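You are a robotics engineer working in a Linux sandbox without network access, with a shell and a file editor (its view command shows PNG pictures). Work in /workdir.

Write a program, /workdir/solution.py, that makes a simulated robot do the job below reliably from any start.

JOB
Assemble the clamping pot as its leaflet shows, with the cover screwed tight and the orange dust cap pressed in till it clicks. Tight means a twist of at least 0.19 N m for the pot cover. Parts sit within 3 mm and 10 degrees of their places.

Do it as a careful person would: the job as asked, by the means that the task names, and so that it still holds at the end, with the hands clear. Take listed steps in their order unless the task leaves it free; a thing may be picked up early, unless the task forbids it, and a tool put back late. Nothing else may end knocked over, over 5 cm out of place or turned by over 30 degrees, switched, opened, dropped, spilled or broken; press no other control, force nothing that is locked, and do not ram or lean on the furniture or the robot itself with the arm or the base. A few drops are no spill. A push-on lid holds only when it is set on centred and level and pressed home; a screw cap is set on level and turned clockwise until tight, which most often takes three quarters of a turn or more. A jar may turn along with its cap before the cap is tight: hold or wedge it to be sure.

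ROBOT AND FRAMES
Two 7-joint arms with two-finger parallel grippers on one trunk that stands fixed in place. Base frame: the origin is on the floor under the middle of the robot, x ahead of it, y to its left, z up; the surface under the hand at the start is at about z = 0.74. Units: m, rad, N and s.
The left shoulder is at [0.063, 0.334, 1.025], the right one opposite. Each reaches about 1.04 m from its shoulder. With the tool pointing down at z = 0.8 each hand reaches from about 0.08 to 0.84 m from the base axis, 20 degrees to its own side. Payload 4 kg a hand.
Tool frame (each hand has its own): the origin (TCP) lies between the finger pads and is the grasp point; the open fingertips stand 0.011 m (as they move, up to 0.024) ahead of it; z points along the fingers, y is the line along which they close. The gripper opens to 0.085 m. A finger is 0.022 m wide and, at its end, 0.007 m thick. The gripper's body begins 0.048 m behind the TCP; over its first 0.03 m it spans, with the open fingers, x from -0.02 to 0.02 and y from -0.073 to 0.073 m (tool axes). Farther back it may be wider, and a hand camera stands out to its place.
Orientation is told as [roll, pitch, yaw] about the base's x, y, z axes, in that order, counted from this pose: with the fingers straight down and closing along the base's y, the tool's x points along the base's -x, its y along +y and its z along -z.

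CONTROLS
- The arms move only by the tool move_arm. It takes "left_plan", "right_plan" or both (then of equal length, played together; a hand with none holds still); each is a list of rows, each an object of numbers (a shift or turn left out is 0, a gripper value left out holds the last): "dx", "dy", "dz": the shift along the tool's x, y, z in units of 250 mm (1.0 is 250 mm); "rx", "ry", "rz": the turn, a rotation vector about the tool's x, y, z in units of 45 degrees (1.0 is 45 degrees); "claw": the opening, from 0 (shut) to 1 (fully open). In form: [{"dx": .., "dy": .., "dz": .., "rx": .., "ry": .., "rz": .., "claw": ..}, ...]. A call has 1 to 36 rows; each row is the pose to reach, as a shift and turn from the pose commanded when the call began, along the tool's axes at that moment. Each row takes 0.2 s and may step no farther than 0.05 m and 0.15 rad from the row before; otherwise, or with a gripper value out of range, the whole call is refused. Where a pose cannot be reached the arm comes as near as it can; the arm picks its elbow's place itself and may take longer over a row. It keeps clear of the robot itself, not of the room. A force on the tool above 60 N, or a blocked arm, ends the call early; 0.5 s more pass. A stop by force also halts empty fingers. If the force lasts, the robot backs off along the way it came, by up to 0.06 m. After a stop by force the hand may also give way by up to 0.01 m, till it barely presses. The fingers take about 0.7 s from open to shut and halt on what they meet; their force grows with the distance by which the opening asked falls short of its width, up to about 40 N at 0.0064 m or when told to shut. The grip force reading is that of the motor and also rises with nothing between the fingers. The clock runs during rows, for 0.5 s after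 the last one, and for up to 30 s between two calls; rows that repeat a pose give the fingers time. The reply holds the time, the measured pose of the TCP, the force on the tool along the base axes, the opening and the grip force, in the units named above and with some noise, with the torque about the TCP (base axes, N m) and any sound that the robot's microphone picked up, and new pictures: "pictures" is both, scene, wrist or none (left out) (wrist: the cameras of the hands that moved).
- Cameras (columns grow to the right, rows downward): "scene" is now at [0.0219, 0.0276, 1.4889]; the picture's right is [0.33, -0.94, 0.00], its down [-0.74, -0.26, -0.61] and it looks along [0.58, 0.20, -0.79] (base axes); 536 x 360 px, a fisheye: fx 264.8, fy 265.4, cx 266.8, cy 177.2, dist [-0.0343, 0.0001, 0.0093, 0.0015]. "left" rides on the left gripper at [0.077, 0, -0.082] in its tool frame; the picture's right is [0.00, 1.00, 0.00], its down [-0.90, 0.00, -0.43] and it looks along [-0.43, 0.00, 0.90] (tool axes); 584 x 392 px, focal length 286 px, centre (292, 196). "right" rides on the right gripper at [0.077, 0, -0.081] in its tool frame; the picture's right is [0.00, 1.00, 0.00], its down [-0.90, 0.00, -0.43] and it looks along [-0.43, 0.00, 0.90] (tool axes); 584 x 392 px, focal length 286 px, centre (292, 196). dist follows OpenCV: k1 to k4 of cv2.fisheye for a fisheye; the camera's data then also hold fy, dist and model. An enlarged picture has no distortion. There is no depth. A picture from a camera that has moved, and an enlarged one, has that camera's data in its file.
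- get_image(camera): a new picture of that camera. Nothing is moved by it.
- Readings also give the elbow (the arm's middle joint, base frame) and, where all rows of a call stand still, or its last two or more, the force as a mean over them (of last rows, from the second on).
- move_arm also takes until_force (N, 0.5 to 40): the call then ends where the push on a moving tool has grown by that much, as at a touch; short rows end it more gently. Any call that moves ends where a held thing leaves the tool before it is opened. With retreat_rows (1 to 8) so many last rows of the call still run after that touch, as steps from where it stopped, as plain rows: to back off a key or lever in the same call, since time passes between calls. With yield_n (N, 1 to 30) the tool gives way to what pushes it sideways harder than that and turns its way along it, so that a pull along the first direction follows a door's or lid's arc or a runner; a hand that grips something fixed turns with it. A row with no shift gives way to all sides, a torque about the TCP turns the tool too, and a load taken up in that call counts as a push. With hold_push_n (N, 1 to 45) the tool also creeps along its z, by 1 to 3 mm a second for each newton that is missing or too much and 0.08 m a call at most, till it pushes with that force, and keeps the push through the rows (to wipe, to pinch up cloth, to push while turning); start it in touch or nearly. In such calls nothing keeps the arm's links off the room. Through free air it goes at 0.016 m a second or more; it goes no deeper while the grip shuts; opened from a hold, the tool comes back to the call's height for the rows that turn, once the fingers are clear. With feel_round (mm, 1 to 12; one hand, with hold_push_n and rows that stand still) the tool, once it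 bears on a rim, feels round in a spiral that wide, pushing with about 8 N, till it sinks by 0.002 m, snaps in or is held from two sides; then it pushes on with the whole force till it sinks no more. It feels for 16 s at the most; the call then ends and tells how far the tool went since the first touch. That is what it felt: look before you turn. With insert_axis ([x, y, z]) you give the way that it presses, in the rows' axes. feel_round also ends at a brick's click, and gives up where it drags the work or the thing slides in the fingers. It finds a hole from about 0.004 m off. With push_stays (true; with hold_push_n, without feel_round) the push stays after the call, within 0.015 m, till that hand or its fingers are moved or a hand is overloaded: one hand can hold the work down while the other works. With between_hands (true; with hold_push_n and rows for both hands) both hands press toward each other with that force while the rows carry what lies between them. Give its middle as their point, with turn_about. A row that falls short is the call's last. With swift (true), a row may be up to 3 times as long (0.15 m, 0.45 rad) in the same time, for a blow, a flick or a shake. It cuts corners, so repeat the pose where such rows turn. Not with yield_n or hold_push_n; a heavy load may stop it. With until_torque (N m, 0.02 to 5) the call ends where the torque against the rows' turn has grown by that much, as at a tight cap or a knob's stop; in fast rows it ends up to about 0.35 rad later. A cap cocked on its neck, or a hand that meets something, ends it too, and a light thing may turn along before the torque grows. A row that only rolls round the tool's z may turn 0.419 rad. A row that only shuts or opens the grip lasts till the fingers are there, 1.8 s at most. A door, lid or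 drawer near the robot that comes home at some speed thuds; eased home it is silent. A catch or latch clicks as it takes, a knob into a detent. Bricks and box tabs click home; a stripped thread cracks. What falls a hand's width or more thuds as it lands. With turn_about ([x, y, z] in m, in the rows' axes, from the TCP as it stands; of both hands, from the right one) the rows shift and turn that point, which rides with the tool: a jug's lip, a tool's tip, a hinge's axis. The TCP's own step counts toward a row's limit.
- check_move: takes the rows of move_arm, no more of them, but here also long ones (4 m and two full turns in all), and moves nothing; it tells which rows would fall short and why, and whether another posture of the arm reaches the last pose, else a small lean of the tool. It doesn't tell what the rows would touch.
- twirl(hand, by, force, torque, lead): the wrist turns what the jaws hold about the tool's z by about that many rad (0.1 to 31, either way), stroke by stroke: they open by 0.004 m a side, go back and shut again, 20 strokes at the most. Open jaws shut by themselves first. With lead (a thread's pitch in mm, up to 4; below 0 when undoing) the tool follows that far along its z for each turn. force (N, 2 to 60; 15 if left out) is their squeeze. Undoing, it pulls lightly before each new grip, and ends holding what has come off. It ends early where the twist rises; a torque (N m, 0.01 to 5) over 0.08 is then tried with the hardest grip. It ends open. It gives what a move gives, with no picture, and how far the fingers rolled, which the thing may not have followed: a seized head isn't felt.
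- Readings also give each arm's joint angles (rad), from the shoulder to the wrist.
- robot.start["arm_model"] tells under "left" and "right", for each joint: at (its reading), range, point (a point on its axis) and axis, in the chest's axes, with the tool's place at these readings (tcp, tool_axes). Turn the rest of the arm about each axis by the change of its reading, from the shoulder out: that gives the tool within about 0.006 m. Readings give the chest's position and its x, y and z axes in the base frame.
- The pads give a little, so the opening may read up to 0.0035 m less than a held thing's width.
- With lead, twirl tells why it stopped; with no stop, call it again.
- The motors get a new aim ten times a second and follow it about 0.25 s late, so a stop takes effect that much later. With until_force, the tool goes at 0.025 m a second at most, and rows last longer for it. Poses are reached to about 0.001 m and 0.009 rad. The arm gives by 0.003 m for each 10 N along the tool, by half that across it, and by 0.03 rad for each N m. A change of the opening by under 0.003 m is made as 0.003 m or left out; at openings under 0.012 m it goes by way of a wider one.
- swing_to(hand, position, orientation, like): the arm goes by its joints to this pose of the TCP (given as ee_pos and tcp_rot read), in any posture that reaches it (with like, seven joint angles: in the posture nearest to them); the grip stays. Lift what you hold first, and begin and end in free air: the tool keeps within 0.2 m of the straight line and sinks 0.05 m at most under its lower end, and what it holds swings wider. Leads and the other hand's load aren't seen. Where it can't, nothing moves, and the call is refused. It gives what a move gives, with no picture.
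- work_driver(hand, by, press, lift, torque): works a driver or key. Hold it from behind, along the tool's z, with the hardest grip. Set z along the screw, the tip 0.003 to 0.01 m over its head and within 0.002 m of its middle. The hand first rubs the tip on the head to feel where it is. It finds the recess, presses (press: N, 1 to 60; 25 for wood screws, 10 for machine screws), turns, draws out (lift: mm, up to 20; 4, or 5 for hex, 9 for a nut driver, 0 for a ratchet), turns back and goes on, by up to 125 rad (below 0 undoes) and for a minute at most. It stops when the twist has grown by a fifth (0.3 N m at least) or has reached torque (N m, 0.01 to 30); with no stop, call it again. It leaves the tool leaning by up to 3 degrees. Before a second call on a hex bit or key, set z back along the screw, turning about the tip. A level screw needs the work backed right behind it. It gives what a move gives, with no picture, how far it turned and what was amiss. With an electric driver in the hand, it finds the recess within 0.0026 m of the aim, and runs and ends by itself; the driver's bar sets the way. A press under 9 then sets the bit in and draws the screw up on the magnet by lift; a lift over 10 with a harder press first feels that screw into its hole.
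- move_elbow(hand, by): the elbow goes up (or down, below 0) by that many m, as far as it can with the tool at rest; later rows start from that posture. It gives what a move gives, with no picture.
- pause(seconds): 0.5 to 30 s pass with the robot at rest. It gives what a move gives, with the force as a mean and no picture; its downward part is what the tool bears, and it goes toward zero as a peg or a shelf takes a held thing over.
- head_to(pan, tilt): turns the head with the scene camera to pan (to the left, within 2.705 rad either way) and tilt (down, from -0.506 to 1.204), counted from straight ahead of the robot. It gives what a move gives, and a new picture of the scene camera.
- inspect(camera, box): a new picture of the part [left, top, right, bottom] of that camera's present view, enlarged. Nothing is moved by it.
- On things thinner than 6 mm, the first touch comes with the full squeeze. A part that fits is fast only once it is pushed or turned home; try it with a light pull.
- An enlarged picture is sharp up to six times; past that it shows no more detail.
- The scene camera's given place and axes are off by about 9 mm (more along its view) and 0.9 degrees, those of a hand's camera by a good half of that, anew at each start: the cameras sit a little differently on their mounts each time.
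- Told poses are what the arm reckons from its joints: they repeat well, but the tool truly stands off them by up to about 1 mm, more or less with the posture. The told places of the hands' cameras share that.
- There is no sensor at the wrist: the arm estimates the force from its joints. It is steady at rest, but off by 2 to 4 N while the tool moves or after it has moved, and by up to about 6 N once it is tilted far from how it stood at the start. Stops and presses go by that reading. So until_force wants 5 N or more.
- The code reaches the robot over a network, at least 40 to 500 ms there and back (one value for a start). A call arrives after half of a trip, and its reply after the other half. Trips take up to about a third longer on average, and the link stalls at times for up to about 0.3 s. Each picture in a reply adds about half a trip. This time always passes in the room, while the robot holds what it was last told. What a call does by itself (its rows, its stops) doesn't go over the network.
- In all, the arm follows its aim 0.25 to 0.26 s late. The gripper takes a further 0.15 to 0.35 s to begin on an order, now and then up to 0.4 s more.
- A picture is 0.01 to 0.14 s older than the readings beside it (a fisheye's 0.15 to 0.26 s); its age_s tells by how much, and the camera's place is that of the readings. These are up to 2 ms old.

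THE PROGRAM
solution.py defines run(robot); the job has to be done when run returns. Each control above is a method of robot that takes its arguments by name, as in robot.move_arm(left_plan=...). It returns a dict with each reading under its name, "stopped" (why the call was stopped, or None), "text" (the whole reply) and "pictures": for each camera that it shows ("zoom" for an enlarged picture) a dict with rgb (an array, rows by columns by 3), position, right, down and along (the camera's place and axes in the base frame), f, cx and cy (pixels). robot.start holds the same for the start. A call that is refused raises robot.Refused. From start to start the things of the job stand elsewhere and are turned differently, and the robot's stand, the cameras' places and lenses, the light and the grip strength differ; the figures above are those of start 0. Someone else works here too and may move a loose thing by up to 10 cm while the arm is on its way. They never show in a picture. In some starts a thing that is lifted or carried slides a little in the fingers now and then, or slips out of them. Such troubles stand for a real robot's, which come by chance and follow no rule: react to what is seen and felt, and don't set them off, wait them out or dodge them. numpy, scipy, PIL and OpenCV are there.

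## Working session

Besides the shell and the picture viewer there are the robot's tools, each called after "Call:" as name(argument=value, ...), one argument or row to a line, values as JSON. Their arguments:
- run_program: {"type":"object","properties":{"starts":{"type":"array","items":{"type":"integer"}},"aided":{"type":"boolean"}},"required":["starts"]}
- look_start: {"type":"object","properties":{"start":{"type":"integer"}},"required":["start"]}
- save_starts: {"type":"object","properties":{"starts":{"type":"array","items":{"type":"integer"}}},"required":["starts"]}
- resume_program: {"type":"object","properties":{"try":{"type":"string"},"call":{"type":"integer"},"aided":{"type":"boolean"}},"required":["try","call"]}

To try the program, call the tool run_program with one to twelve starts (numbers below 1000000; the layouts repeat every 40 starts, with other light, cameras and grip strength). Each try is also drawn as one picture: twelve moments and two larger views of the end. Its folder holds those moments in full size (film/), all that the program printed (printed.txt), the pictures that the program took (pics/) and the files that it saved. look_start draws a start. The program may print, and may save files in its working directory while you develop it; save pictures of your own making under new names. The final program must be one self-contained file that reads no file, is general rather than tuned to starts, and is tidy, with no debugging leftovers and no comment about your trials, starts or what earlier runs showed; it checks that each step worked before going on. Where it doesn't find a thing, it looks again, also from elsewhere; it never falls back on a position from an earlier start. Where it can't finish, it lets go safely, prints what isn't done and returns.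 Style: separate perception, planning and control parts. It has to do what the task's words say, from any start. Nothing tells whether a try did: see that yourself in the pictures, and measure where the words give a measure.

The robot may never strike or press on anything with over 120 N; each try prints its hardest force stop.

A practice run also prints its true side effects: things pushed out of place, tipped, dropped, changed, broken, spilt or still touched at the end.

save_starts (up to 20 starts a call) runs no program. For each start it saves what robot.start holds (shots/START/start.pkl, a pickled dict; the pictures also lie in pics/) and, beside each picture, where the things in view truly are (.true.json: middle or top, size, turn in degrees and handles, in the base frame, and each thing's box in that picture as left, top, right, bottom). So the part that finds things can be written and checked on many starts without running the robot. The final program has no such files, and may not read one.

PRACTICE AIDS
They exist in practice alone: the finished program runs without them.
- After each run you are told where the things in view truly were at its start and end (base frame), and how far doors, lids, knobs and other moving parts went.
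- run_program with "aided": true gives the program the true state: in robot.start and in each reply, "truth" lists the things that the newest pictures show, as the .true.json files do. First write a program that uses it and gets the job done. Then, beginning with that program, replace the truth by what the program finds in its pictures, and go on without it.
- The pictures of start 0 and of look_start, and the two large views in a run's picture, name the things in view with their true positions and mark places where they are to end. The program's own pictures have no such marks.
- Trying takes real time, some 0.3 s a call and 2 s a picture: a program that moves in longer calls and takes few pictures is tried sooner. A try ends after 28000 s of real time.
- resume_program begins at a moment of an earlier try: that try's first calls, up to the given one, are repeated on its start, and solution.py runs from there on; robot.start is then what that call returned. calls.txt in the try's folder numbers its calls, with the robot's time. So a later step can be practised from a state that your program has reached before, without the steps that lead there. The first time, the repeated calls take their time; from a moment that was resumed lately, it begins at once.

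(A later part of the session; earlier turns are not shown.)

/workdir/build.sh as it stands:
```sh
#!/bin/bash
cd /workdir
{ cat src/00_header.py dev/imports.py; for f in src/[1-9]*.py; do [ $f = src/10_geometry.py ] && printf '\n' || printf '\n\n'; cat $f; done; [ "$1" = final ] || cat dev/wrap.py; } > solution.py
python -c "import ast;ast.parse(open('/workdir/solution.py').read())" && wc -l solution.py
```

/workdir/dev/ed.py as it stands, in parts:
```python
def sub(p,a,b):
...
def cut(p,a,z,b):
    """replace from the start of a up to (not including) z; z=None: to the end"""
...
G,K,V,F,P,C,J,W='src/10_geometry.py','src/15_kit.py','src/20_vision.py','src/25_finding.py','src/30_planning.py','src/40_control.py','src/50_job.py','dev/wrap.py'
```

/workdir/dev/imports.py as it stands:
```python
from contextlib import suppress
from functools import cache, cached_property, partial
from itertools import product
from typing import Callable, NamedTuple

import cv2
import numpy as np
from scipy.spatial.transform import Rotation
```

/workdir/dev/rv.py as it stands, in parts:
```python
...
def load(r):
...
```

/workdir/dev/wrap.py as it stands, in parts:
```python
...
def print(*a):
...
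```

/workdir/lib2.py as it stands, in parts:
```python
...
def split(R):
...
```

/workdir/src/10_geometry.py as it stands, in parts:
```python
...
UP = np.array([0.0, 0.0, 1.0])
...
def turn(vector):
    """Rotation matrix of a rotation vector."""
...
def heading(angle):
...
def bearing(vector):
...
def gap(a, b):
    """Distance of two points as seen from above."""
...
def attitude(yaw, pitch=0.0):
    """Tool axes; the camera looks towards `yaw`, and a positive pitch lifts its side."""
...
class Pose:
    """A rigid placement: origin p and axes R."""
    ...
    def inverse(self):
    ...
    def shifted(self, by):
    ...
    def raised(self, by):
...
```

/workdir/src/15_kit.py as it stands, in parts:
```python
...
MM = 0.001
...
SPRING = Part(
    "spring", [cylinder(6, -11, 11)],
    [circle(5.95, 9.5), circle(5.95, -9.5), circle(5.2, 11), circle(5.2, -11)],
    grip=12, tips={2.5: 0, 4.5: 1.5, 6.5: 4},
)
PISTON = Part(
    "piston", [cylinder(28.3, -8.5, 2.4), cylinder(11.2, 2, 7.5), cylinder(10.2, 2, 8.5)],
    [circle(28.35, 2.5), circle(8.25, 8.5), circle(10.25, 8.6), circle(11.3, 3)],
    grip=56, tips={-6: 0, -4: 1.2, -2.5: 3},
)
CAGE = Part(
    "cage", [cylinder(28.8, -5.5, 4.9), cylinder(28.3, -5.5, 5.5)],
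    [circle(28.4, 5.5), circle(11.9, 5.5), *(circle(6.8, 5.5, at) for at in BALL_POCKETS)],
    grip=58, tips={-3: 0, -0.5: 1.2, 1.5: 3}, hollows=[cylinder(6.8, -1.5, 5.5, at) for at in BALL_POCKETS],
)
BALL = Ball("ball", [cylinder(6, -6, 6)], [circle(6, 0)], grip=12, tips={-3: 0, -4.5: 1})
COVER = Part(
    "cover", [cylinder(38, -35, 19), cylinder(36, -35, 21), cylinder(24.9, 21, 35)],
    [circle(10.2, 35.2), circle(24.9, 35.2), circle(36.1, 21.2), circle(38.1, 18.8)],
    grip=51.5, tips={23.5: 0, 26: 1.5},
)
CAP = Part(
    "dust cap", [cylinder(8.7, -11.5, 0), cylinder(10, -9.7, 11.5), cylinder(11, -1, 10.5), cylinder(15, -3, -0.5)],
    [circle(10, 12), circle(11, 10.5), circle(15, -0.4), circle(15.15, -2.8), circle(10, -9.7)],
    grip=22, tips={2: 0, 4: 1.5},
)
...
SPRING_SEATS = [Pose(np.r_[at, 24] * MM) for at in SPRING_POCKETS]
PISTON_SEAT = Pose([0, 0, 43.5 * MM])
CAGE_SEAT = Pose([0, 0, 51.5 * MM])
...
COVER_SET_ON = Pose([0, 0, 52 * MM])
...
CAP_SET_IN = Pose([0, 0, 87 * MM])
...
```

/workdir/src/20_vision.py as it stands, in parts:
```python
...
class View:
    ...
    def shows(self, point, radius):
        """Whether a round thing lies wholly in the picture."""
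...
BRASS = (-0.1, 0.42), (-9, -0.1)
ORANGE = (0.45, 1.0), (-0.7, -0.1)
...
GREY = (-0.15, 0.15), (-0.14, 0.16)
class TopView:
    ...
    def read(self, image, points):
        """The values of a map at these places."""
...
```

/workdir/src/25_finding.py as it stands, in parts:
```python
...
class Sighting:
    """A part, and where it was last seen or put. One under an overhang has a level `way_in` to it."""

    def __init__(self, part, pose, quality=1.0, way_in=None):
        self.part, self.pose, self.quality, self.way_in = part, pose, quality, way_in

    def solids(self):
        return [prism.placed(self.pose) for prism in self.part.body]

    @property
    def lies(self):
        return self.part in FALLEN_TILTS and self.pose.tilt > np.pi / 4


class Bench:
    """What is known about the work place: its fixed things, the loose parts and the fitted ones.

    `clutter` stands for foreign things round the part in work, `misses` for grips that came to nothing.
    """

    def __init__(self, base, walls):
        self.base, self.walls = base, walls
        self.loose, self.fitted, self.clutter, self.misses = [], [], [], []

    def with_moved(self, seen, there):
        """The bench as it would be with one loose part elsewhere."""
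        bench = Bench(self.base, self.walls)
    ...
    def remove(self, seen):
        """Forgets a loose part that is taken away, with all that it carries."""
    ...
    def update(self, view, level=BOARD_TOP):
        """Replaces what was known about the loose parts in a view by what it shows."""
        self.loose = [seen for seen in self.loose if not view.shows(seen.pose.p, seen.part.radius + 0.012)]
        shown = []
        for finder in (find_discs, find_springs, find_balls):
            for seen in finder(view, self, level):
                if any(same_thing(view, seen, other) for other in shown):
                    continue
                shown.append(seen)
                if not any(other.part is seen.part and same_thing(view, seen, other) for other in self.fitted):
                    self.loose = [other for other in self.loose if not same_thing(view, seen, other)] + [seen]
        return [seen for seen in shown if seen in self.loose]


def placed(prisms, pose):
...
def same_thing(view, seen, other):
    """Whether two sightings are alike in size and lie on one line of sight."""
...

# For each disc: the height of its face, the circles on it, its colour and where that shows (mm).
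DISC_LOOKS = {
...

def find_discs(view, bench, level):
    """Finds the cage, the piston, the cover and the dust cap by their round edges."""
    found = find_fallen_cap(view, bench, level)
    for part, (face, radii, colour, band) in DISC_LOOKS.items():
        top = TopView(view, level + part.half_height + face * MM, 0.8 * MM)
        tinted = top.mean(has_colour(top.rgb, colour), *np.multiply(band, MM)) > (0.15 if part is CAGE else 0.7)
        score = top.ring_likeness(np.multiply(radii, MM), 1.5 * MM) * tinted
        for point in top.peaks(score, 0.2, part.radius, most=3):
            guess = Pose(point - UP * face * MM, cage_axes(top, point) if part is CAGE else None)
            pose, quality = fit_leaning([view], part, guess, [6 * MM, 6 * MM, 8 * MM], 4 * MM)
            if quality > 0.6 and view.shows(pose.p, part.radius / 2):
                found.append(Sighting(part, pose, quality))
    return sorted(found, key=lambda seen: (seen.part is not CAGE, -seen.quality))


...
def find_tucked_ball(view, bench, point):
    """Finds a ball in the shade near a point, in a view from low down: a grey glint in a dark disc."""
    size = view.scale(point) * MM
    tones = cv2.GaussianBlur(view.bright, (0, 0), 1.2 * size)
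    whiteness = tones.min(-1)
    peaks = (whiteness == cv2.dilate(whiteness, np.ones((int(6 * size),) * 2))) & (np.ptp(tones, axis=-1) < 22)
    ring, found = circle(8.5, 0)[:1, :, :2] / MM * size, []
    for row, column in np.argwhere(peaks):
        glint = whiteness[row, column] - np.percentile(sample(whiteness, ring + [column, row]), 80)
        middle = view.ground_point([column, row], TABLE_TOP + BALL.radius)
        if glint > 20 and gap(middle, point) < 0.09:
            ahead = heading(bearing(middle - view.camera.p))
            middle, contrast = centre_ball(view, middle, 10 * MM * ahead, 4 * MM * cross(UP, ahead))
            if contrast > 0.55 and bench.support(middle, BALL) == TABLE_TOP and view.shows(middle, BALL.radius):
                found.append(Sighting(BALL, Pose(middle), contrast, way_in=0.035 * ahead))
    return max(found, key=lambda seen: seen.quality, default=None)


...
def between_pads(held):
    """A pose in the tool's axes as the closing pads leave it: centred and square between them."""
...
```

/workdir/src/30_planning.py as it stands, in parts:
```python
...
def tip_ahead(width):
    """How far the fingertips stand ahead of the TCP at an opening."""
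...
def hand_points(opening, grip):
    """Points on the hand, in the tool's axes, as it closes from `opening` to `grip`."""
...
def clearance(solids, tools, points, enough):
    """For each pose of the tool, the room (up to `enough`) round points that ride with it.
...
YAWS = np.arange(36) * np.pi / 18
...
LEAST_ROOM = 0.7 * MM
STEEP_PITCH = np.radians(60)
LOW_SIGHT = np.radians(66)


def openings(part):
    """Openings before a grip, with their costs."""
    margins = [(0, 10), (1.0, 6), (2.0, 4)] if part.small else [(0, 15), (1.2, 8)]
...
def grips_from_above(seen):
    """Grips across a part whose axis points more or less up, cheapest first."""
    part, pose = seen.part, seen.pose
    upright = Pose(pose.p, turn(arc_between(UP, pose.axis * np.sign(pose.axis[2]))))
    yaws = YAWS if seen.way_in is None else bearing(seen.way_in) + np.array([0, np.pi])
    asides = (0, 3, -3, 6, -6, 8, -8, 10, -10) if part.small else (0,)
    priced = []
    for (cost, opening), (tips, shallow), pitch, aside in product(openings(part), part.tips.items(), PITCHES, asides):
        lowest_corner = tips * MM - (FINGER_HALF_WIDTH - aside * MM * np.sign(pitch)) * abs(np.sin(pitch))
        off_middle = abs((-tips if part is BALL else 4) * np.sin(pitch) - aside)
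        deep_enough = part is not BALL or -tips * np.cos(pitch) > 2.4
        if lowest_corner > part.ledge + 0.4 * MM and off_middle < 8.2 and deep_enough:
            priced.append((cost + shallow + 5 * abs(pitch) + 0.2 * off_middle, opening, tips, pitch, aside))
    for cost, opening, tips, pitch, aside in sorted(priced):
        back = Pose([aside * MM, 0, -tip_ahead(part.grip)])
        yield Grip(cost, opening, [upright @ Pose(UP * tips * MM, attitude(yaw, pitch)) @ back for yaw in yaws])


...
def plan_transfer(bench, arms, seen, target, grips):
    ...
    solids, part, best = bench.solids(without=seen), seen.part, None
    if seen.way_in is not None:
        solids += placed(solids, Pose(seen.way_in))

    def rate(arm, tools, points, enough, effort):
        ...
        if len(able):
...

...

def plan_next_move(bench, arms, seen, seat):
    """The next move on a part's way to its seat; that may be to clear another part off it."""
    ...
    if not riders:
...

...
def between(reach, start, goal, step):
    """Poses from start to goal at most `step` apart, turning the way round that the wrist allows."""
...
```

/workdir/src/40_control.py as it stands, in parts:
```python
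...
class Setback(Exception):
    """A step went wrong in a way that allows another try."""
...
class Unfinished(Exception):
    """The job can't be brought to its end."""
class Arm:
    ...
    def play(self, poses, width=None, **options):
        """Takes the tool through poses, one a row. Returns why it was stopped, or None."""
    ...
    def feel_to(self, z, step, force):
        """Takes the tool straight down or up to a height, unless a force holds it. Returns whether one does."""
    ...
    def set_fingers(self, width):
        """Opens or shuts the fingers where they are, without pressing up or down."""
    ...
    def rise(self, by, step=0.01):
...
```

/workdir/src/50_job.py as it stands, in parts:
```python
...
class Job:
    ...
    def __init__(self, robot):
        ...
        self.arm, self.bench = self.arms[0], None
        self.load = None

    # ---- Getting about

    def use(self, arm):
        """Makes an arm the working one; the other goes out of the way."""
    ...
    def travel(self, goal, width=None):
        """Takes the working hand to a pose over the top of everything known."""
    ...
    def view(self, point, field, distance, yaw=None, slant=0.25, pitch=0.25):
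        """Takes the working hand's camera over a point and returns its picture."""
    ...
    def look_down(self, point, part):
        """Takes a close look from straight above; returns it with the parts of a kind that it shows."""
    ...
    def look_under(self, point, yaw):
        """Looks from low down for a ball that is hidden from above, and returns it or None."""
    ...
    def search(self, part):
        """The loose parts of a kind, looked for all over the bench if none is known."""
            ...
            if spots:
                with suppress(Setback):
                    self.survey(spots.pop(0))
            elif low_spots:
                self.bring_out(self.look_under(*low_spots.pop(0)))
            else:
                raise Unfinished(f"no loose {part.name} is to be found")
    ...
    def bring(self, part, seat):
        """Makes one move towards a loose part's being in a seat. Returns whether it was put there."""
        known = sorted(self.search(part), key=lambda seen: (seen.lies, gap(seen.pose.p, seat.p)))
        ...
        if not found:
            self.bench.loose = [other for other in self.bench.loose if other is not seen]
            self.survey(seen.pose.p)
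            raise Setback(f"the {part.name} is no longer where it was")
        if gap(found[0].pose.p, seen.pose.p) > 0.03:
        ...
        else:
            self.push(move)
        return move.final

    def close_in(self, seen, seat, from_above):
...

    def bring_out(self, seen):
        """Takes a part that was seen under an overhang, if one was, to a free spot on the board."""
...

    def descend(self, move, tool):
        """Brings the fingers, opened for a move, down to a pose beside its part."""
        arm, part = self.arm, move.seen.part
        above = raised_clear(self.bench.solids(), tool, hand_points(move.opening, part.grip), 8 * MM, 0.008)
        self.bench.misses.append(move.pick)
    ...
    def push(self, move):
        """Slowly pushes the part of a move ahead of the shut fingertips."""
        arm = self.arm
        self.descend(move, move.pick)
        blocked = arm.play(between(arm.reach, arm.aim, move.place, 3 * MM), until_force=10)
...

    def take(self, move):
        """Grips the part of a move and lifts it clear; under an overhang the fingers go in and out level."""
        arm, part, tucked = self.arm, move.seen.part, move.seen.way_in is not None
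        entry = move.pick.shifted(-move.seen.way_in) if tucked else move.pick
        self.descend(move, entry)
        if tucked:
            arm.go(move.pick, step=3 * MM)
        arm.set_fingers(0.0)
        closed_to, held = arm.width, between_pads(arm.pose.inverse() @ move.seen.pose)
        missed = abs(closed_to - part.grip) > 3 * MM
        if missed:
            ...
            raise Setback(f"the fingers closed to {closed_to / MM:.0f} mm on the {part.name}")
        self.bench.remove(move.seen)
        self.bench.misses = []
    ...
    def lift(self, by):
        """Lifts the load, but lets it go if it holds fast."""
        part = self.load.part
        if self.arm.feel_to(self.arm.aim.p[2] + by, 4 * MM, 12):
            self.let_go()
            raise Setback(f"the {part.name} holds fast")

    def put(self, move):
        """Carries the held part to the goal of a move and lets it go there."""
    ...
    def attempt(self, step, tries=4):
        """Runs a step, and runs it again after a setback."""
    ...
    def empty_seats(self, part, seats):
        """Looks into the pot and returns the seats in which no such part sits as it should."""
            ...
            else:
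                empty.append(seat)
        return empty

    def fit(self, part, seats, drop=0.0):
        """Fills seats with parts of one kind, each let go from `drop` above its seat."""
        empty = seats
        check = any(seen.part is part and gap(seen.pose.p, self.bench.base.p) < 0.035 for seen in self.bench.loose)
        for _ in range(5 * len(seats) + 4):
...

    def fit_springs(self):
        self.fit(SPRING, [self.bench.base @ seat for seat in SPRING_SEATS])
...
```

View /workdir/v/a.png

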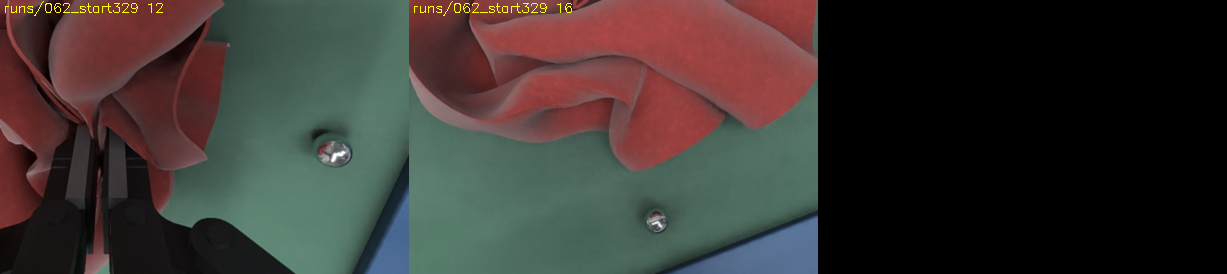

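```bash
cd /workdir && cp -r src /tmp/src_before_uncover && cat dev/ed.py | head -20 && python - <<'E'
import sys; sys.path.insert(0,'dev')
from ed import *
sub(F,'''    """A part, and where it was last seen or put. One under an overhang has a level `way_in` to it."""

    def __init__(self, part, pose, quality=1.0, way_in=None):
        self.part, self.pose, self.quality, self.way_in = part, pose, quality, way_in
''','''    """A part, and where it was last seen or put."""

    def __init__(self, part, pose, quality=1.0):
        self.part, self.pose, self.quality = part, pose, quality
''')
sub(F,"Sighting(BALL, Pose(middle), contrast, way_in=0.035 * ahead)","Sighting(BALL, Pose(middle), contrast)")
sub(P,"    yaws = YAWS if seen.way_in is None else bearing(seen.way_in) + np.array([0, np.pi])\n","")
sub(P,"[upright @ Pose(UP * tips * MM, attitude(yaw, pitch)) @ back for yaw in yaws]","[upright @ Pose(UP * tips * MM, attitude(yaw, pitch)) @ back for yaw in YAWS]")
sub(P,'''    if seen.way_in is not None:
        solids += placed(solids, Pose(seen.way_in))
''','')
sub(P,'''LOW_SIGHT = np.radians(66)
''','''LOW_SIGHT = np.radians(66)
CLOTH_OPENING = 0.045
# The fingertips' way with a fold of cloth (mm, beyond the ball and up): pinch, sweep out, lift, draw back, lay down.
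CLOTH_WAY = [(-8, 0), (-26, 0), (-26, 25), (37, 25), (37, 5)]
''')
sub(P,'''def plan_next_move(bench, arms, seen, seat):''','''def plan_uncovering(bench, arms, point, yaw):
    """An arm and the way of its tool to take a fold of cloth, which is open against `yaw`, off a ball; or None."""
    solids, tips, options = bench.solids(clutter=False), Pose([0, 0, tip_ahead(0.0)]), []
    for lean, arm, side in product(np.arange(0.3, 0.9, 0.1), arms, (-1, 1)):
        axes = turn(-lean * heading(yaw + np.pi / 2)) @ attitude(yaw + side * np.pi / 2)
        pinch = Pose(point, axes).raised(MM + 0.03 * np.sin(lean)) @ tips.inverse()
        way = [pinch.shifted((beyond * heading(yaw) + up * UP) * MM) for beyond, up in CLOTH_WAY]
        options.append((max(map(arm.reach.strain, way)) + 4 * lean + 0.5 * arm.parked, arm, way))
    for cost, arm, way in sorted(options, key=lambda option: option[0]):
        if np.isfinite(cost) and clearance(solids, way[:1], hand_points(CLOTH_OPENING, 0.0), MM)[0] > LEAST_ROOM:
            return arm, way
    return None


def plan_next_move(bench, arms, seen, seat):''')
sub(J,"                self.bring_out(self.look_under(*low_spots.pop(0)))\n","                with suppress(Setback):\n                    self.uncover(*low_spots.pop(0))\n")
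s=open(J).read(); a=s.index("    def bring_out("); b=s.index("    def descend(")
s=s[:a]+'''    def uncover(self, point, yaw):
        """If a ball lies under a fold of cloth near a point, sweeps it out with the fold and lays that back."""
        seen = self.look_under(point, yaw)
        plan = seen and plan_uncovering(self.bench, self.arms, seen.pose.p, yaw)
        if not plan:
            return
        arm, (pinch, *way) = plan
        self.use(arm)
        self.travel(pinch.raised(0.06), CLOTH_OPENING)
        with suppress(Setback):
            arm.feel_to(pinch.p[2], 3 * MM, 8)
            arm.set_fingers(0.0)
            for pose in way:
                if arm.play(between(arm.reach, arm.aim, pose, 4 * MM), until_force=12):
                    break
        arm.set_fingers(CLOTH_OPENING / 2)
        arm.rise(0.05)
        self.look_down(seen.pose.p - 0.035 * heading(yaw), BALL)

'''+s[b:]
a=s.index("    def take("); b=s.index("        self.bench.remove(move.seen)")
s=s[:a]+'''    def take(self, move):
        """Grips the part of a move and lifts it clear."""
        arm, part = self.arm, move.seen.part
        self.descend(move, move.pick)
        arm.set_fingers(0.0)
        closed_to, held = arm.width, between_pads(arm.pose.inverse() @ move.seen.pose)
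        if abs(closed_to - part.grip) > 3 * MM:
            arm.set_fingers(move.opening)
            raise Setback(f"the fingers closed to {closed_to / MM:.0f} mm on the {part.name}")
'''+s[b:]
s=s.replace('''    def descend(self, move, tool):
        """Brings the fingers, opened for a move, down to a pose beside its part."""
        arm, part = self.arm, move.seen.part
''','''    def descend(self, move):
        """Brings the fingers, opened for a move, down beside its part."""
        arm, part, tool = self.arm, move.seen.part, move.pick
''').replace("self.descend(move, move.pick)","self.descend(move)")
open(J,'w').write(s)
E
grep -n "way_in" src/*.py dev/wrap.py; awk 'length>120' src/*.py; ./build.sh
```

```text
def sub(p,a,b):
    p='/workdir/'+p; s=open(p).read(); assert s.count(a)==1,(p,s.count(a),a); open(p,'w').write(s.replace(a,b))
def cut(p,a,z,b):
    """replace from the start of a up to (not including) z; z=None: to the end"""
    p='/workdir/'+p; s=open(p).read(); assert s.count(a)==1,(p,s.count(a),a); i=s.index(a); j=len(s) if z is None else s.index(z,i+1)
    open(p,'w').write(s[:i]+b+s[j:])
G,K,V,F,P,C,J,W='src/10_geometry.py','src/15_kit.py','src/20_vision.py','src/25_finding.py','src/30_planning.py','src/40_control.py','src/50_job.py','dev/wrap.py'
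2152 solution.py
```

Call:
run_program(
  starts=[289,369,409,449,332,372],
)

```text
start 289: the program ran to its end; ended at 755 s after 372 calls; force stops 0; side effects: none; picture: runs/063_start289/film.png
truly, at the start (base frame, m): die spring middle [0.55, 0.143, 0.759], turned 0.0 degrees; die spring middle [0.597, 0.176, 0.751], turned 150.0 degrees; die spring middle [0.539, 0.108, 0.759], turned 141.0 degrees; die spring middle [0.419, 0.058, 0.759], turned 164.0 degrees; pot piston middle [0.454, 0.14, 0.756], turned -42.0 degrees; ball cage middle [0.486, -0.02, 0.753], turned 81.0 degrees; steel ball middle [0.628, -0.103, 0.754], turned 128.0 degrees; steel ball middle [0.609, -0.065, 0.754], turned 132.0 degrees; pot cover middle [0.561, -0.286, 0.783], turned -87.0 degrees; dust cap middle [0.665, -0.326, 0.759], turned 139.0 degrees; clamping pot base middle [0.55, -0.18, 0.772], turned -90.0 degrees; pot kit board middle [0.52, -0.18, 0.75], turned -90.0 degrees; sliding jaw middle [0.61, 0.328, 0.751], turned 92.0 degrees; clamping knob middle [0.697, 0.308, 0.758], turned -90.0 degrees; fixed jaw middle [0.61, 0.392, 0.751], turned 92.0 degrees
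truly, at the end (base frame, m): die spring middle [0.535, -0.195, 0.772], turned -1.0 degrees; die spring middle [0.565, -0.196, 0.772], turned -121.0 degrees; die spring middle [0.536, -0.164, 0.772], turned 61.0 degrees; die spring middle [0.565, -0.165, 0.772], turned 154.0 degrees; pot piston middle [0.55, -0.18, 0.791], turned -52.0 degrees; ball cage middle [0.551, -0.18, 0.799], turned 30.0 degrees; steel ball middle [0.571, -0.18, 0.804], turned 138.0 degrees; steel ball middle [0.541, -0.162, 0.804], turned 70.0 degrees; pot cover middle [0.55, -0.18, 0.795], turned -91.0 degrees; dust cap middle [0.55, -0.18, 0.834], turned 128.0 degrees; fixed jaw middle [0.61, 0.392, 0.751], turned 92.0 degrees
clean

start 369: the program ran to its end; ended at 801 s after 385 calls; force stops 0; side effects: none; picture: runs/063_start369/film.png
truly, at the start (base frame, m): die spring middle [0.55, 0.143, 0.759], turned 0.0 degrees; die spring middle [0.597, 0.176, 0.751], turned 150.0 degrees; die spring middle [0.539, 0.108, 0.759], turned 141.0 degrees; die spring middle [0.419, 0.058, 0.759], turned 164.0 degrees; pot piston middle [0.454, 0.14, 0.756], turned -42.0 degrees; ball cage middle [0.486, -0.02, 0.753], turned 81.0 degrees; steel ball middle [0.628, -0.103, 0.754], turned 128.0 degrees; steel ball middle [0.609, -0.065, 0.754], turned 132.0 degrees; pot cover middle [0.561, -0.286, 0.783], turned -87.0 degrees; dust cap middle [0.665, -0.326, 0.759], turned 139.0 degrees; clamping pot base middle [0.55, -0.18, 0.772], turned -90.0 degrees; pot kit board middle [0.52, -0.18, 0.75], turned -90.0 degrees; sliding jaw middle [0.61, 0.328, 0.751], turned 92.0 degrees; clamping knob middle [0.697, 0.308, 0.758], turned -90.0 degrees; fixed jaw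 middle [0.61, 0.392, 0.751], turned 92.0 degrees; aluminium billet middle [0.701, 0.39, 0.757], turned 2.0 degrees
truly, at the end (base frame, m): die spring middle [0.534, -0.195, 0.772], turned 9.0 degrees; die spring middle [0.565, -0.195, 0.772], turned -122.0 degrees; die spring middle [0.535, -0.165, 0.772], turned 62.0 degrees; die spring middle [0.565, -0.165, 0.772], turned 154.0 degrees; pot piston middle [0.55, -0.18, 0.791], turned -51.0 degrees; ball cage middle [0.55, -0.179, 0.799], turned 30.0 degrees; steel ball middle [0.57, -0.179, 0.804], turned 132.0 degrees; steel ball middle [0.54, -0.162, 0.804], turned 72.0 degrees; pot cover middle [0.55, -0.18, 0.795], turned -87.0 degrees; dust cap middle [0.55, -0.18, 0.835], turned 119.0 degrees; fixed jaw middle [0.61, 0.392, 0.751], turned 92.0 degrees
clean

start 409: the program ran to its end; ended at 720 s after 396 calls; force stops 0; side effects: none; picture: runs/063_start409/film.png
truly, at the start (base frame, m): die spring middle [0.55, 0.143, 0.759], turned 0.0 degrees; die spring middle [0.597, 0.176, 0.751], turned 150.0 degrees; die spring middle [0.539, 0.108, 0.759], turned 141.0 degrees; die spring middle [0.419, 0.058, 0.759], turned 164.0 degrees; pot piston middle [0.454, 0.14, 0.756], turned -42.0 degrees; ball cage middle [0.486, -0.02, 0.753], turned 81.0 degrees; steel ball middle [0.628, -0.103, 0.754], turned 128.0 degrees; steel ball middle [0.609, -0.065, 0.754], turned 132.0 degrees; pot cover middle [0.561, -0.286, 0.783], turned -87.0 degrees; dust cap middle [0.665, -0.326, 0.759], turned 139.0 degrees; clamping pot base middle [0.55, -0.18, 0.772], turned -90.0 degrees; pot kit board middle [0.52, -0.18, 0.75], turned -90.0 degrees; leaflet middle [0.801, -0.347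, 0.873], turned -90.0 degrees; sliding jaw middle [0.61, 0.328, 0.751], turned 92.0 degrees; fixed jaw middle [0.61, 0.392, 0.751], turned 92.0 degrees; clamping knob middle [0.697, 0.308, 0.758], turned -90.0 degrees
truly, at the end (base frame, m): die spring middle [0.535, -0.195, 0.772], turned 6.0 degrees; die spring middle [0.565, -0.195, 0.772], turned -121.0 degrees; die spring middle [0.536, -0.166, 0.772], turned 62.0 degrees; die spring middle [0.565, -0.164, 0.772], turned 155.0 degrees; pot piston middle [0.551, -0.18, 0.791], turned -51.0 degrees; ball cage middle [0.551, -0.18, 0.799], turned 30.0 degrees; steel ball middle [0.571, -0.18, 0.804], turned 133.0 degrees; steel ball middle [0.54, -0.162, 0.804], turned 66.0 degrees; pot cover middle [0.561, -0.286, 0.783], turned -87.0 degrees; dust cap middle [0.665, -0.326, 0.759], turned 139.0 degrees; fixed jaw middle [0.61, 0.392, 0.751], turned 92.0 degrees
Setback: the ball is no longer where it was; Setback: the ball is no longer where it was; Setback: the ball is no longer where it was; Setback: the ball is no longer where it was; Setback: the ball is no longer where it was; Setback: the ball is no longer where it was; Not done: put the three balls into the cage; screw the cover tight; press the dust cap in (the ball is no long

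start 449: the program ran to its end; ended at 851 s after 388 calls; force stops 0; side effects: none; picture: runs/063_start449/film.png
truly, at the start (base frame, m): die spring middle [0.55, 0.143, 0.759], turned 0.0 degrees; die spring middle [0.597, 0.176, 0.751], turned 150.0 degrees; die spring middle [0.539, 0.108, 0.759], turned 141.0 degrees; die spring middle [0.419, 0.058, 0.759], turned 164.0 degrees; pot piston middle [0.454, 0.14, 0.756], turned -42.0 degrees; ball cage middle [0.486, -0.02, 0.753], turned 81.0 degrees; steel ball middle [0.628, -0.103, 0.754], turned 128.0 degrees; steel ball middle [0.609, -0.065, 0.754], turned 132.0 degrees; pot cover middle [0.561, -0.286, 0.783], turned -87.0 degrees; dust cap middle [0.665, -0.326, 0.759], turned 139.0 degrees; clamping pot base middle [0.55, -0.18, 0.772], turned -90.0 degrees; pot kit board middle [0.52, -0.18, 0.75], turned -90.0 degrees; leaflet middle [0.801, -0.347, 0.873], turned -90.0 degrees; sliding jaw middle [0.61, 0.328, 0.751], turned 92.0 degrees; clamping knob middle [0.697, 0.308, 0.758], turned -90.0 degrees; fixed jaw middle [0.61, 0.392, 0.751], turned 92.0 degrees
truly, at the end (base frame, m): die spring middle [0.536, -0.195, 0.772], turned 0.0 degrees; die spring middle [0.565, -0.195, 0.772], turned -122.0 degrees; die spring middle [0.536, -0.164, 0.772], turned 61.0 degrees; die spring middle [0.566, -0.165, 0.772], turned 154.0 degrees; pot piston middle [0.55, -0.18, 0.791], turned -51.0 degrees; ball cage middle [0.551, -0.18, 0.799], turned 30.0 degrees; steel ball middle [0.571, -0.18, 0.804], turned 128.0 degrees; steel ball middle [0.541, -0.163, 0.804], turned 71.0 degrees; pot cover middle [0.55, -0.18, 0.795], turned -83.0 degrees; dust cap middle [0.55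, -0.18, 0.835], turned 128.0 degrees; fixed jaw middle [0.61, 0.392, 0.751], turned 92.0 degrees
clean

start 332: the program ran to its end; ended at 822 s after 351 calls; force stops 0; side effects: none; picture: runs/063_start332/film.png
truly, at the start (base frame, m): die spring middle [0.601, 0.341, 0.759], turned -172.0 degrees; die spring middle [0.562, 0.372, 0.751], turned 79.0 degrees; die spring middle [0.66, 0.373, 0.751], turned -83.0 degrees; die spring middle [0.627, 0.129, 0.759], turned 119.0 degrees; pot piston middle [0.463, 0.337, 0.756], turned -55.0 degrees; ball cage middle [0.469, 0.138, 0.753], turned -17.0 degrees; steel ball middle [0.543, 0.104, 0.754], turned -36.0 degrees; steel ball middle [0.613, 0.383, 0.746], turned -10.0 degrees; pot cover middle [0.571, -0.269, 0.783], turned 124.0 degrees; dust cap middle [0.639, -0.087, 0.759], turned -88.0 degrees; pot kit board middle [0.52, 0.02, 0.75], turned -90.0 degrees; clamping pot base middle [0.55, 0.02, 0.772], turned -90.0 degrees; sliding jaw middle [0.61, 0.528, 0.751], turned 92.0 degrees; clamping knob middle [0.697, 0.508, 0.758], turned -90.0 degrees
truly, at the end (base frame, m): die spring middle [0.535, 0.035, 0.772], turned 150.0 degrees; die spring middle [0.535, 0.005, 0.772], turned 129.0 degrees; die spring middle [0.565, 0.005, 0.772], turned -115.0 degrees; die spring middle [0.565, 0.035, 0.772], turned 176.0 degrees; pot piston middle [0.55, 0.02, 0.791], turned -66.0 degrees; ball cage middle [0.55, 0.02, 0.799], turned 30.0 degrees; steel ball middle [0.57, 0.02, 0.804], turned -37.0 degrees; steel ball middle [0.54, 0.038, 0.804], turned -20.0 degrees; steel ball middle [0.54, 0.003, 0.804], turned 167.0 degrees; pot cover middle [0.571, -0.269, 0.783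], turned 124.0 degrees; dust cap middle [0.639, -0.087, 0.759], turned -88.0 degrees; fixed jaw middle [0.61, 0.592, 0.751], turned 92.0 degrees; sliding jaw middle [0.61, 0.528, 0.751], turned 92.0 degrees; clamping knob middle [0.697, 0.508, 0.758], turned -90.0 degrees
Setback: the part slipped out of the fingers; Setback: the part slipped out of the fingers; Setback: there is no way to take the ball; Setback: there is no way to take the ball; Setback: there is no way to take the ball; Setback: there is no way to take the ball; Setback: there is no way to take the ball; Not done: put the three balls into the cage; screw the cover tight; press the dust cap in (there is no way to

start 372: the program ran to its end; ended at 796 s after 365 calls; force stops 0; side effects: none; picture: runs/063_start372/film.png
truly, at the start (base frame, m): die spring middle [0.601, 0.341, 0.759], turned -172.0 degrees; die spring middle [0.562, 0.372, 0.751], turned 79.0 degrees; die spring middle [0.66, 0.373, 0.751], turned -83.0 degrees; die spring middle [0.627, 0.129, 0.759], turned 119.0 degrees; pot piston middle [0.463, 0.337, 0.756], turned -55.0 degrees; ball cage middle [0.469, 0.138, 0.753], turned -17.0 degrees; steel ball middle [0.543, 0.104, 0.754], turned -36.0 degrees; steel ball middle [0.613, 0.383, 0.746], turned -10.0 degrees; pot cover middle [0.571, -0.269, 0.783], turned 124.0 degrees; dust cap middle [0.639, -0.087, 0.759], turned -88.0 degrees; pot kit board middle [0.52, 0.02, 0.75], turned -90.0 degrees; clamping pot base middle [0.55, 0.02, 0.772], turned -90.0 degrees; sliding jaw middle [0.61, 0.528, 0.751], turned 92.0 degrees; fixed jaw middle [0.61, 0.592, 0.751], turned 92.0 degrees; clamping knob middle [0.697, 0.508, 0.758], turned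 -90.0 degrees; aluminium billet middle [0.701, 0.59, 0.757], turned 2.0 degrees
truly, at the end (base frame, m): die spring middle [0.535, 0.035, 0.772], turned 149.0 degrees; die spring middle [0.535, 0.005, 0.772], turned 118.0 degrees; die spring middle [0.565, 0.005, 0.772], turned -123.0 degrees; die spring middle [0.565, 0.035, 0.772], turned 177.0 degrees; pot piston middle [0.55, 0.02, 0.791], turned -66.0 degrees; ball cage middle [0.55, 0.019, 0.799], turned 30.0 degrees; steel ball middle [0.57, 0.019, 0.804], turned -38.0 degrees; steel ball middle [0.54, 0.037, 0.804], turned -21.0 degrees; pot cover middle [0.55, 0.02, 0.795], turned 123.0 degrees; dust cap middle [0.55, 0.02, 0.835], turned -87.0 degrees; fixed jaw middle [0.61, 0.592, 0.751], turned 92.0 degrees; sliding jaw middle [0.61, 0.528, 0.751], turned 92.0 degrees
clean
```

```bash
cd /workdir && grep -A26 "tucked (" runs/063_start409/log.txt | cut -c1-130 | sed -n 2,22p; echo; grep -B9 -A9 "! the part slipped" runs/063_start332/log.txt | cut -c1-140 | tail -19; grep -B4 -A1 "! there is no way" runs/063_start332/log.txt | cut -c1-150 | head -8; for s in 289 369 449 332 372; do grep -A16 "tucked (" runs/063_start$s/log.txt | grep -m1 " see "; done
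```

```text
 689.0 #322   see bal[177.2,356.8,-2] q0.7
 689.0 #322   clutter [48]
 693.0 #324   measure ball [177.0, 356.5, -2.0] t0 y0 d [-0.2, -0.3, 0.0] q0.88 
 693.0 #324 MOVE ball left final merit -1.0 open 22 pick [177.0, 356.5, 19.5] t0 y-0 place [-9.7, -17.2, 82.5] t0 y-10
 703.3 #330   feel False dz -0.6 dxy [0.0, -0.2] F [1.0, -2.0, 0.0]
 705.1 #331   fingers 0.0 -> 12.1
 706.7 #332   feel False dz 0.4 dxy [0.3, -0.4] F [1.0, -2.0, -0.0]
 711.9 #334   inhand d [0.0, 1.4, 0.0] rot 0.0 q0.95  
 713.8 #336     move_arm stopped in row 6 (left hand): the held thing left the tool; the commanded pose is now the measured one [] 
 716.0 #336    ! the part slipped out of the fingers q [0.57, 0.84, -0.06, 1.28, 0.05, 1.02, -0.46] at [541.0, 3.0, 834.0]
 716.0 #336 >> Setback: the part slipped out of the fingers
 721.4 #339   see dus[89,-106.2,12.7] q0.6 bal[-10.4,-17.8,56] q0.5
 733.4 #341   see bal[-10.7,-17.5,56] q0.8
 733.4 #341    ! there is no way to take the ball q [0.48, 0.5, -0.18, 1.7, 0.14, 0.7, -0.12] at [495.0, 31.0, 912.0]
 733.4 #341 >> Setback: there is no way to take the ball
 751.7 #343   see bal[-10.5,-17.8,56] q0.8
 751.7 #343    ! there is no way to take the ball q [0.48, 0.5, -0.18, 1.71, 0.14, 0.7, -0.12] at [494.0, 32.0, 911.0]
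 751.7 #343 >> Setback: there is no way to take the ball
 769.9 #345   see bal[-10.6,-17,56] q0.8
 716.0 #336    ! the part slipped out of the fingers q [0.57, 0.84, -0.06, 1.28, 0.05, 1.02, -0.46] at [541.0, 3.0, 834.0]
 716.0 #336 >> Setback: the part slipped out of the fingers
 721.4 #339   see dus[89,-106.2,12.7] q0.6 bal[-10.4,-17.8,56] q0.5
 733.4 #341   see bal[-10.7,-17.5,56] q0.8
 733.4 #341    ! there is no way to take the ball q [0.48, 0.5, -0.18, 1.7, 0.14, 0.7, -0.12] at [495.0, 31.0, 912.0]
 733.4 #341 >> Setback: there is no way to take the ball
 751.7 #343   see bal[-10.5,-17.8,56] q0.8
 751.7 #343    ! there is no way to take the ball q [0.48, 0.5, -0.18, 1.71, 0.14, 0.7, -0.12] at [494.0, 32.0, 911.0]
 498.8 #276   see bal[148.2,234.1,-2] q0.8
 509.8 #272   see bal[124,275.6,-2] q0.6
 551.2 #277   see bal[147.6,243.2,-2] q0.8
 596.2 #290   see 
 527.1 #271   see bal[146.2,189.8,-2] q0.7
```

```bash
cd /workdir && grep -B5 -A4 "! the ball is no longer" runs/063_start409/log.txt | cut -c1-130 | head -24; grep -A22 "tucked (" runs/063_start332/log.txt | cut -c1-110 | tail -14
```

```text
 505.3 #296   see 
 508.3 #298   see bal[-46.8,52.3,18] q0.4
 515.1 #300 park left [-0.69, 0.14, 0.04, 1.77, -0.01, 1.22, 0.03]
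 519.3 #302   see 
 522.6 #304   see 
 522.6 #304    ! the ball is no longer where it was q [0.54, 0.22, -0.05, 1.8, 0.19, 0.92, -0.69] at [449.0, -126.0, 1000.0]
 522.6 #304 >> Setback: the ball is no longer where it was
 526.5 #306   see cov[11.3,-105.8,34.6] q0.9 dus[115.3,-145.8,12.2] q0.8
 529.9 #308   see 
 533.2 #310   see cov[11.3,-105.9,34.6] q0.9
--
 543.2 #314   see 
 546.1 #316   see bal[-46.8,52.4,18] q0.4
 552.9 #318 park left [-0.67, 0.15, 0.06, 1.77, -0.01, 1.23, 0.03]
 557.1 #320   see 
 560.4 #322   see 
 560.4 #322    ! the ball is no longer where it was q [0.55, 0.22, -0.03, 1.8, 0.18, 0.92, -0.67] at [450.0, -127.0, 1000.0]
 560.4 #322 >> Setback: the ball is no longer where it was
 564.2 #324   see cov[11.3,-105.9,35.1] q0.9 dus[115.5,-146,12] q0.8
 567.8 #326   see 
 571.1 #328   see cov[11.3,-105.9,34.8] q0.9
--
 581.1 #332   see 
 584.2 #334   see bal[-46.5,52.6,18] q0.5
 693.0 #324 MOVE ball left final merit -1.0 open 22 pick [177.0, 356.5, 19.5] t0 y-0 place [-9.7, -17.2, 82.5]
 703.3 #330   feel False dz -0.6 dxy [0.0, -0.2] F [1.0, -2.0, 0.0]
 705.1 #331   fingers 0.0 -> 12.1
 706.7 #332   feel False dz 0.4 dxy [0.3, -0.4] F [1.0, -2.0, -0.0]
 711.9 #334   inhand d [0.0, 1.4, 0.0] rot 0.0 q0.95  
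 713.8 #336     move_arm stopped in row 6 (left hand): the held thing left the tool; the commanded pose is now
 716.0 #336    ! the part slipped out of the fingers q [0.57, 0.84, -0.06, 1.28, 0.05, 1.02, -0.46] at [541.0,
 716.0 #336 >> Setback: the part slipped out of the fingers
 721.4 #339   see dus[89,-106.2,12.7] q0.6 bal[-10.4,-17.8,56] q0.5
 733.4 #341   see bal[-10.7,-17.5,56] q0.8
 733.4 #341    ! there is no way to take the ball q [0.48, 0.5, -0.18, 1.7, 0.14, 0.7, -0.12] at [495.0, 31.0,
 733.4 #341 >> Setback: there is no way to take the ball
 751.7 #343   see bal[-10.5,-17.8,56] q0.8
 751.7 #343    ! there is no way to take the ball q [0.48, 0.5, -0.18, 1.71, 0.14, 0.7, -0.12] at [494.0, 32.0
```

```bash
cd /workdir && grep -A16 "tucked (" runs/063_start332/log.txt | cut -c1-100 | grep -v "home\|park" | sed -n 2,26p | grep "tucked\|see\|fingers" ; cat > dev/t_false.py <<'E'
import sys,re; sys.path.insert(0,'dev')
from rv import *
# would a look into the pot before a part is fitted take something else for that part?
bad=0;tot=0
for d in sorted(glob.glob('runs/05[568]_*')+glob.glob('runs/063_*')):
    L=open(d+'/log.txt').read().split('\n'); V=load(d)
    cal=[eval(re.findall(r'\[.*?\]',l)[2]) for l in L if ' cal ' in l][0]
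    ns=[int(re.search(r'#(\d+)',l).group(1)) for l in L if 'empty 0' in l]
    base=Pose(np.array(cal)*MM)
    for n,(part,seat) in zip([ns[0],ns[1],ns[3] if len(ns)>3 else None,ns[4] if len(ns)>4 else None],[(PISTON,PISTON_SEAT),(CAGE,CAGE_SEAT),(COVER,COVER_SET_ON),(CAP,CAP_SET_IN)]):
        if n is None: continue
        s=base@seat; f=find_discs(V[n],Bench(base,[]),s.p[2]-part.half_height); tot+=1
        hit=[x for x in f if x.part is part and gap(x.pose.p,s.p)<.01]
        if hit: bad+=1; print(d,part.name,[(round(x.quality,2),np.round((x.pose.p-s.p)*1000,1)) for x in hit])
print(bad,tot)
E
python dev/t_false.py | tail -12
```

```text
 551.9 #276   tucked ('[183.6, 250.7, -2.0] t0 y0', 0.99, '')
 577.9 #282   fingers 0.0 -> 2.4
 589.2 #287   fingers 22.5 -> 22.4
 596.2 #290   see 
 602.1 #292   tucked None
 612.3 #295   tucked None
 622.5 #298   tucked None
 626.2 #300   tucked None
 643.8 #305   tucked ('[173.1, 357.1, -2.0] t0 y0', 0.76, '')
 643.8 #306   tucked ('[175.9, 356.9, -2.0] t0 y0', 0.79, '')
 666.9 #312   fingers 0.0 -> 0.0
 678.7 #317   fingers 22.5 -> 22.8
 686.1 #320   see bal[177,356.9,-2] q0.7
 689.0 #322   see bal[177.2,356.8,-2] q0.7
 705.1 #331   fingers 0.0 -> 12.1
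 716.0 #336    ! the part slipped out of the fingers q [0.57, 0.84, -0.06, 1.28, 0.05, 1.02, -0.46] 
runs/055_start233 piston [(np.float64(0.6), array([ 0.6, -0.1, -2.8]))]
1 134
```

```bash
cd /workdir && for k in pis cag cov dus; do echo -n "$k: "; cat runs/0{49,52,54,55,56,58,63}_*/log.txt | grep -o "$k\[[^]]*\]t\?[0-9]* q[0-9.]*" | grep -o "q[0-9.]*" | sort | uniq -c | tr '\n' ' '; echo; done; grep -H -o "pis\[[^]]*\]t\?[0-9]* q0.[67]" runs/0{49,52,54,55,56,58,63}_*/log.txt | sed 's/runs.//;s/.log.txt//' | head -20; echo seated; grep -h -B1 "empty 0" runs/0{52,54,55,56,58,63}_*/log.txt | grep -o "\(pis\|cag\|cov\|dus\)\[-\?[0-2][.,][^]]*\]t\?[0-9]* q[0-9.]*" | sed 's/\[.* / /' | sort | uniq -c | tr '\n' ' '
```

```text
pis:       3 q0.7       8 q0.8      28 q0.9     177 q1.0 
cag:       1 q0.6       6 q0.8      24 q0.9     214 q1.0 
cov:       1 q0.7      24 q0.8      96 q0.9     120 q1.0 
dus:      16 q0.6      67 q0.7      66 q0.8       6 q0.9     104 q1.0 
052_start202:pis[-146.8,131.9,11.6] q0.7
055_start225:pis[-93.9,310.3,9.9] q0.7
056_start246:pis[-212.7,-115.8,22.9]t9 q0.7
seated
     59 cag q1.0      53 cov q1.0      53 dus q1.0      59 pis q1.0 
```

```bash
cd /workdir && python - <<'E'
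import sys; sys.path.insert(0,'dev')
from ed import *
cut(F,"# For each disc: the height of its face","def find_discs",'''# For each disc: the height of its face, the circles on it, its colour, where that shows (mm), and the least fit.
DISC_LOOKS = {
    CAGE: (5.5, [28.4, 12], BRASS, (13, 27), 0.6),
    PISTON: (2.5, [28.4], GREY, (13, 26), 0.75),
    COVER: (35, [25, 10.2], GREY, (12, 23), 0.6),
    CAP: (0, [15], ORANGE, (0, 12), 0.6),
}


''')
sub(F,"(face, radii, colour, band) in DISC_LOOKS","(face, radii, colour, band, least) in DISC_LOOKS")
sub(F,"if quality > 0.6 and view.shows(pose.p, part.radius / 2)","if quality > least and view.shows(pose.p, part.radius / 2)")
sub(F,'''    `clutter` stands for foreign things round the part in work, `misses` for grips that came to nothing.
''','''    `clutter` stands for foreign things round the part in work, `misses` for grips that came to nothing,
    `blanks` for places where a close look didn't bear out a sighting.
''')
sub(F,"self.loose, self.fitted, self.clutter, self.misses = [], [], [], []","self.loose, self.fitted, self.clutter, self.misses, self.blanks = [], [], [], [], []")
sub(F,'''                if any(same_thing(view, seen, other) for other in shown):
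''','''                refuted = seen.quality < 0.7 and sum(gap(seen.pose.p, blank) < 5 * MM for blank in self.blanks) > 1
                if refuted or any(same_thing(view, seen, other) for other in shown):
''')
sub(J,'''            self.bench.loose = [other for other in self.bench.loose if other is not seen]
''','''            self.bench.loose = [other for other in self.bench.loose if other is not seen]
            self.bench.blanks.append(seen.pose.p)
''')
sub(J,"                with suppress(Setback):\n                    self.uncover(*low_spots.pop(0))\n","                self.uncover(*low_spots.pop(0))\n")
sub(J,'''        self.look_down(seen.pose.p - 0.035 * heading(yaw), BALL)
''','''        if not self.look_down(seen.pose.p - 0.035 * heading(yaw), BALL)[1]:
            raise Setback("the ball doesn't show in front of the cloth")
''')
sub(J,"        self.load = None\n\n    # ---- Getting about","        self.load, self.pot_unchecked = None, False\n\n    # ---- Getting about")
sub(J,'''being in a seat. Returns whether it was put there."""''','''being in a seat."""''')
sub(J,"            self.push(move)\n        return move.final\n","            self.push(move)\n")
sub(J,'''        part = self.load.part
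        for _ in range(3):
            place = self.hover_over''','''        part = self.load.part
        self.pot_unchecked |= move.final
        for _ in range(3):
            place = self.hover_over''')
sub(J,'''                empty.append(seat)
        return empty
''','''                empty.append(seat)
        self.pot_unchecked = False
        return empty
''')
cut(J,"        empty = seats\n        check =","    def fit_springs",'''        empty, pot = list(seats), self.bench.base.p

        def advance():
            if self.pot_unchecked or any(seen.part is part and gap(seen.pose.p, pot) < 0.035 for seen in self.bench.loose):
                empty[:] = self.empty_seats(part, seats)
            if empty:
                self.bring(part, empty[0].raised(drop))

        for _ in range(5 * len(seats) + 4):
            self.attempt(advance, tries=8)
            if not empty:
                return
        raise Unfinished(f"the {part.name} doesn't stay in its place")

''')
sub(J,'''            if self.pot_unchecked or any(seen.part is part and gap(seen.pose.p, pot) < 0.035 for seen in self.bench.loose):
''','''            in_pot = any(seen.part is part and gap(seen.pose.p, pot) < 0.035 for seen in self.bench.loose)
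            if in_pot or self.pot_unchecked:
''')
E
awk 'length>120' src/*.py; ./build.sh; cat > dev/t_false.py <<'E'
import sys,re; sys.path.insert(0,'dev')
from rv import *
from collections import Counter
C=Counter(); Q=[]
DISC_LOOKS[PISTON]=DISC_LOOKS[PISTON][:4]+(0.3,)
for d in sorted(glob.glob('runs/05[56]_*')):
    L=open(d+'/log.txt').read().split('\n'); V=load(d)
    base=Pose(np.array([eval(re.findall(r'\[.*?\]',l)[2]) for l in L if ' cal ' in l][0])*MM)
    ns=[int(re.search(r'#(\d+)',l).group(1)) for l in L if 'empty 0' in l]
    fit=[Sighting(SPRING,base@s) for s in SPRING_SEATS]
    for n,part,seat in zip([ns[0],ns[1],ns[3],ns[4]],(PISTON,CAGE,COVER,CAP),(PISTON_SEAT,CAGE_SEAT,COVER_SET_ON,CAP_SET_IN)):
        s=base@seat; b=Bench(base,[]); b.fitted=list(fit)
        for x in b.update(V[n],s.p[2]-part.half_height):
            if gap(x.pose.p,s.p)<.04:
                if x.part is PISTON: Q.append(round(float(x.quality),2))
                else: C[part.name,x.part.name]+=1
        fit.append(Sighting(part,s))
print(C,sorted(Q)[-12:])
E
python dev/t_false.py
```

```text
2161 solution.py
Counter({('cover', 'ball'): 69}) [0.54, 0.55, 0.55, 0.56, 0.56, 0.56, 0.56, 0.57, 0.57, 0.58, 0.59, 0.6]
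```

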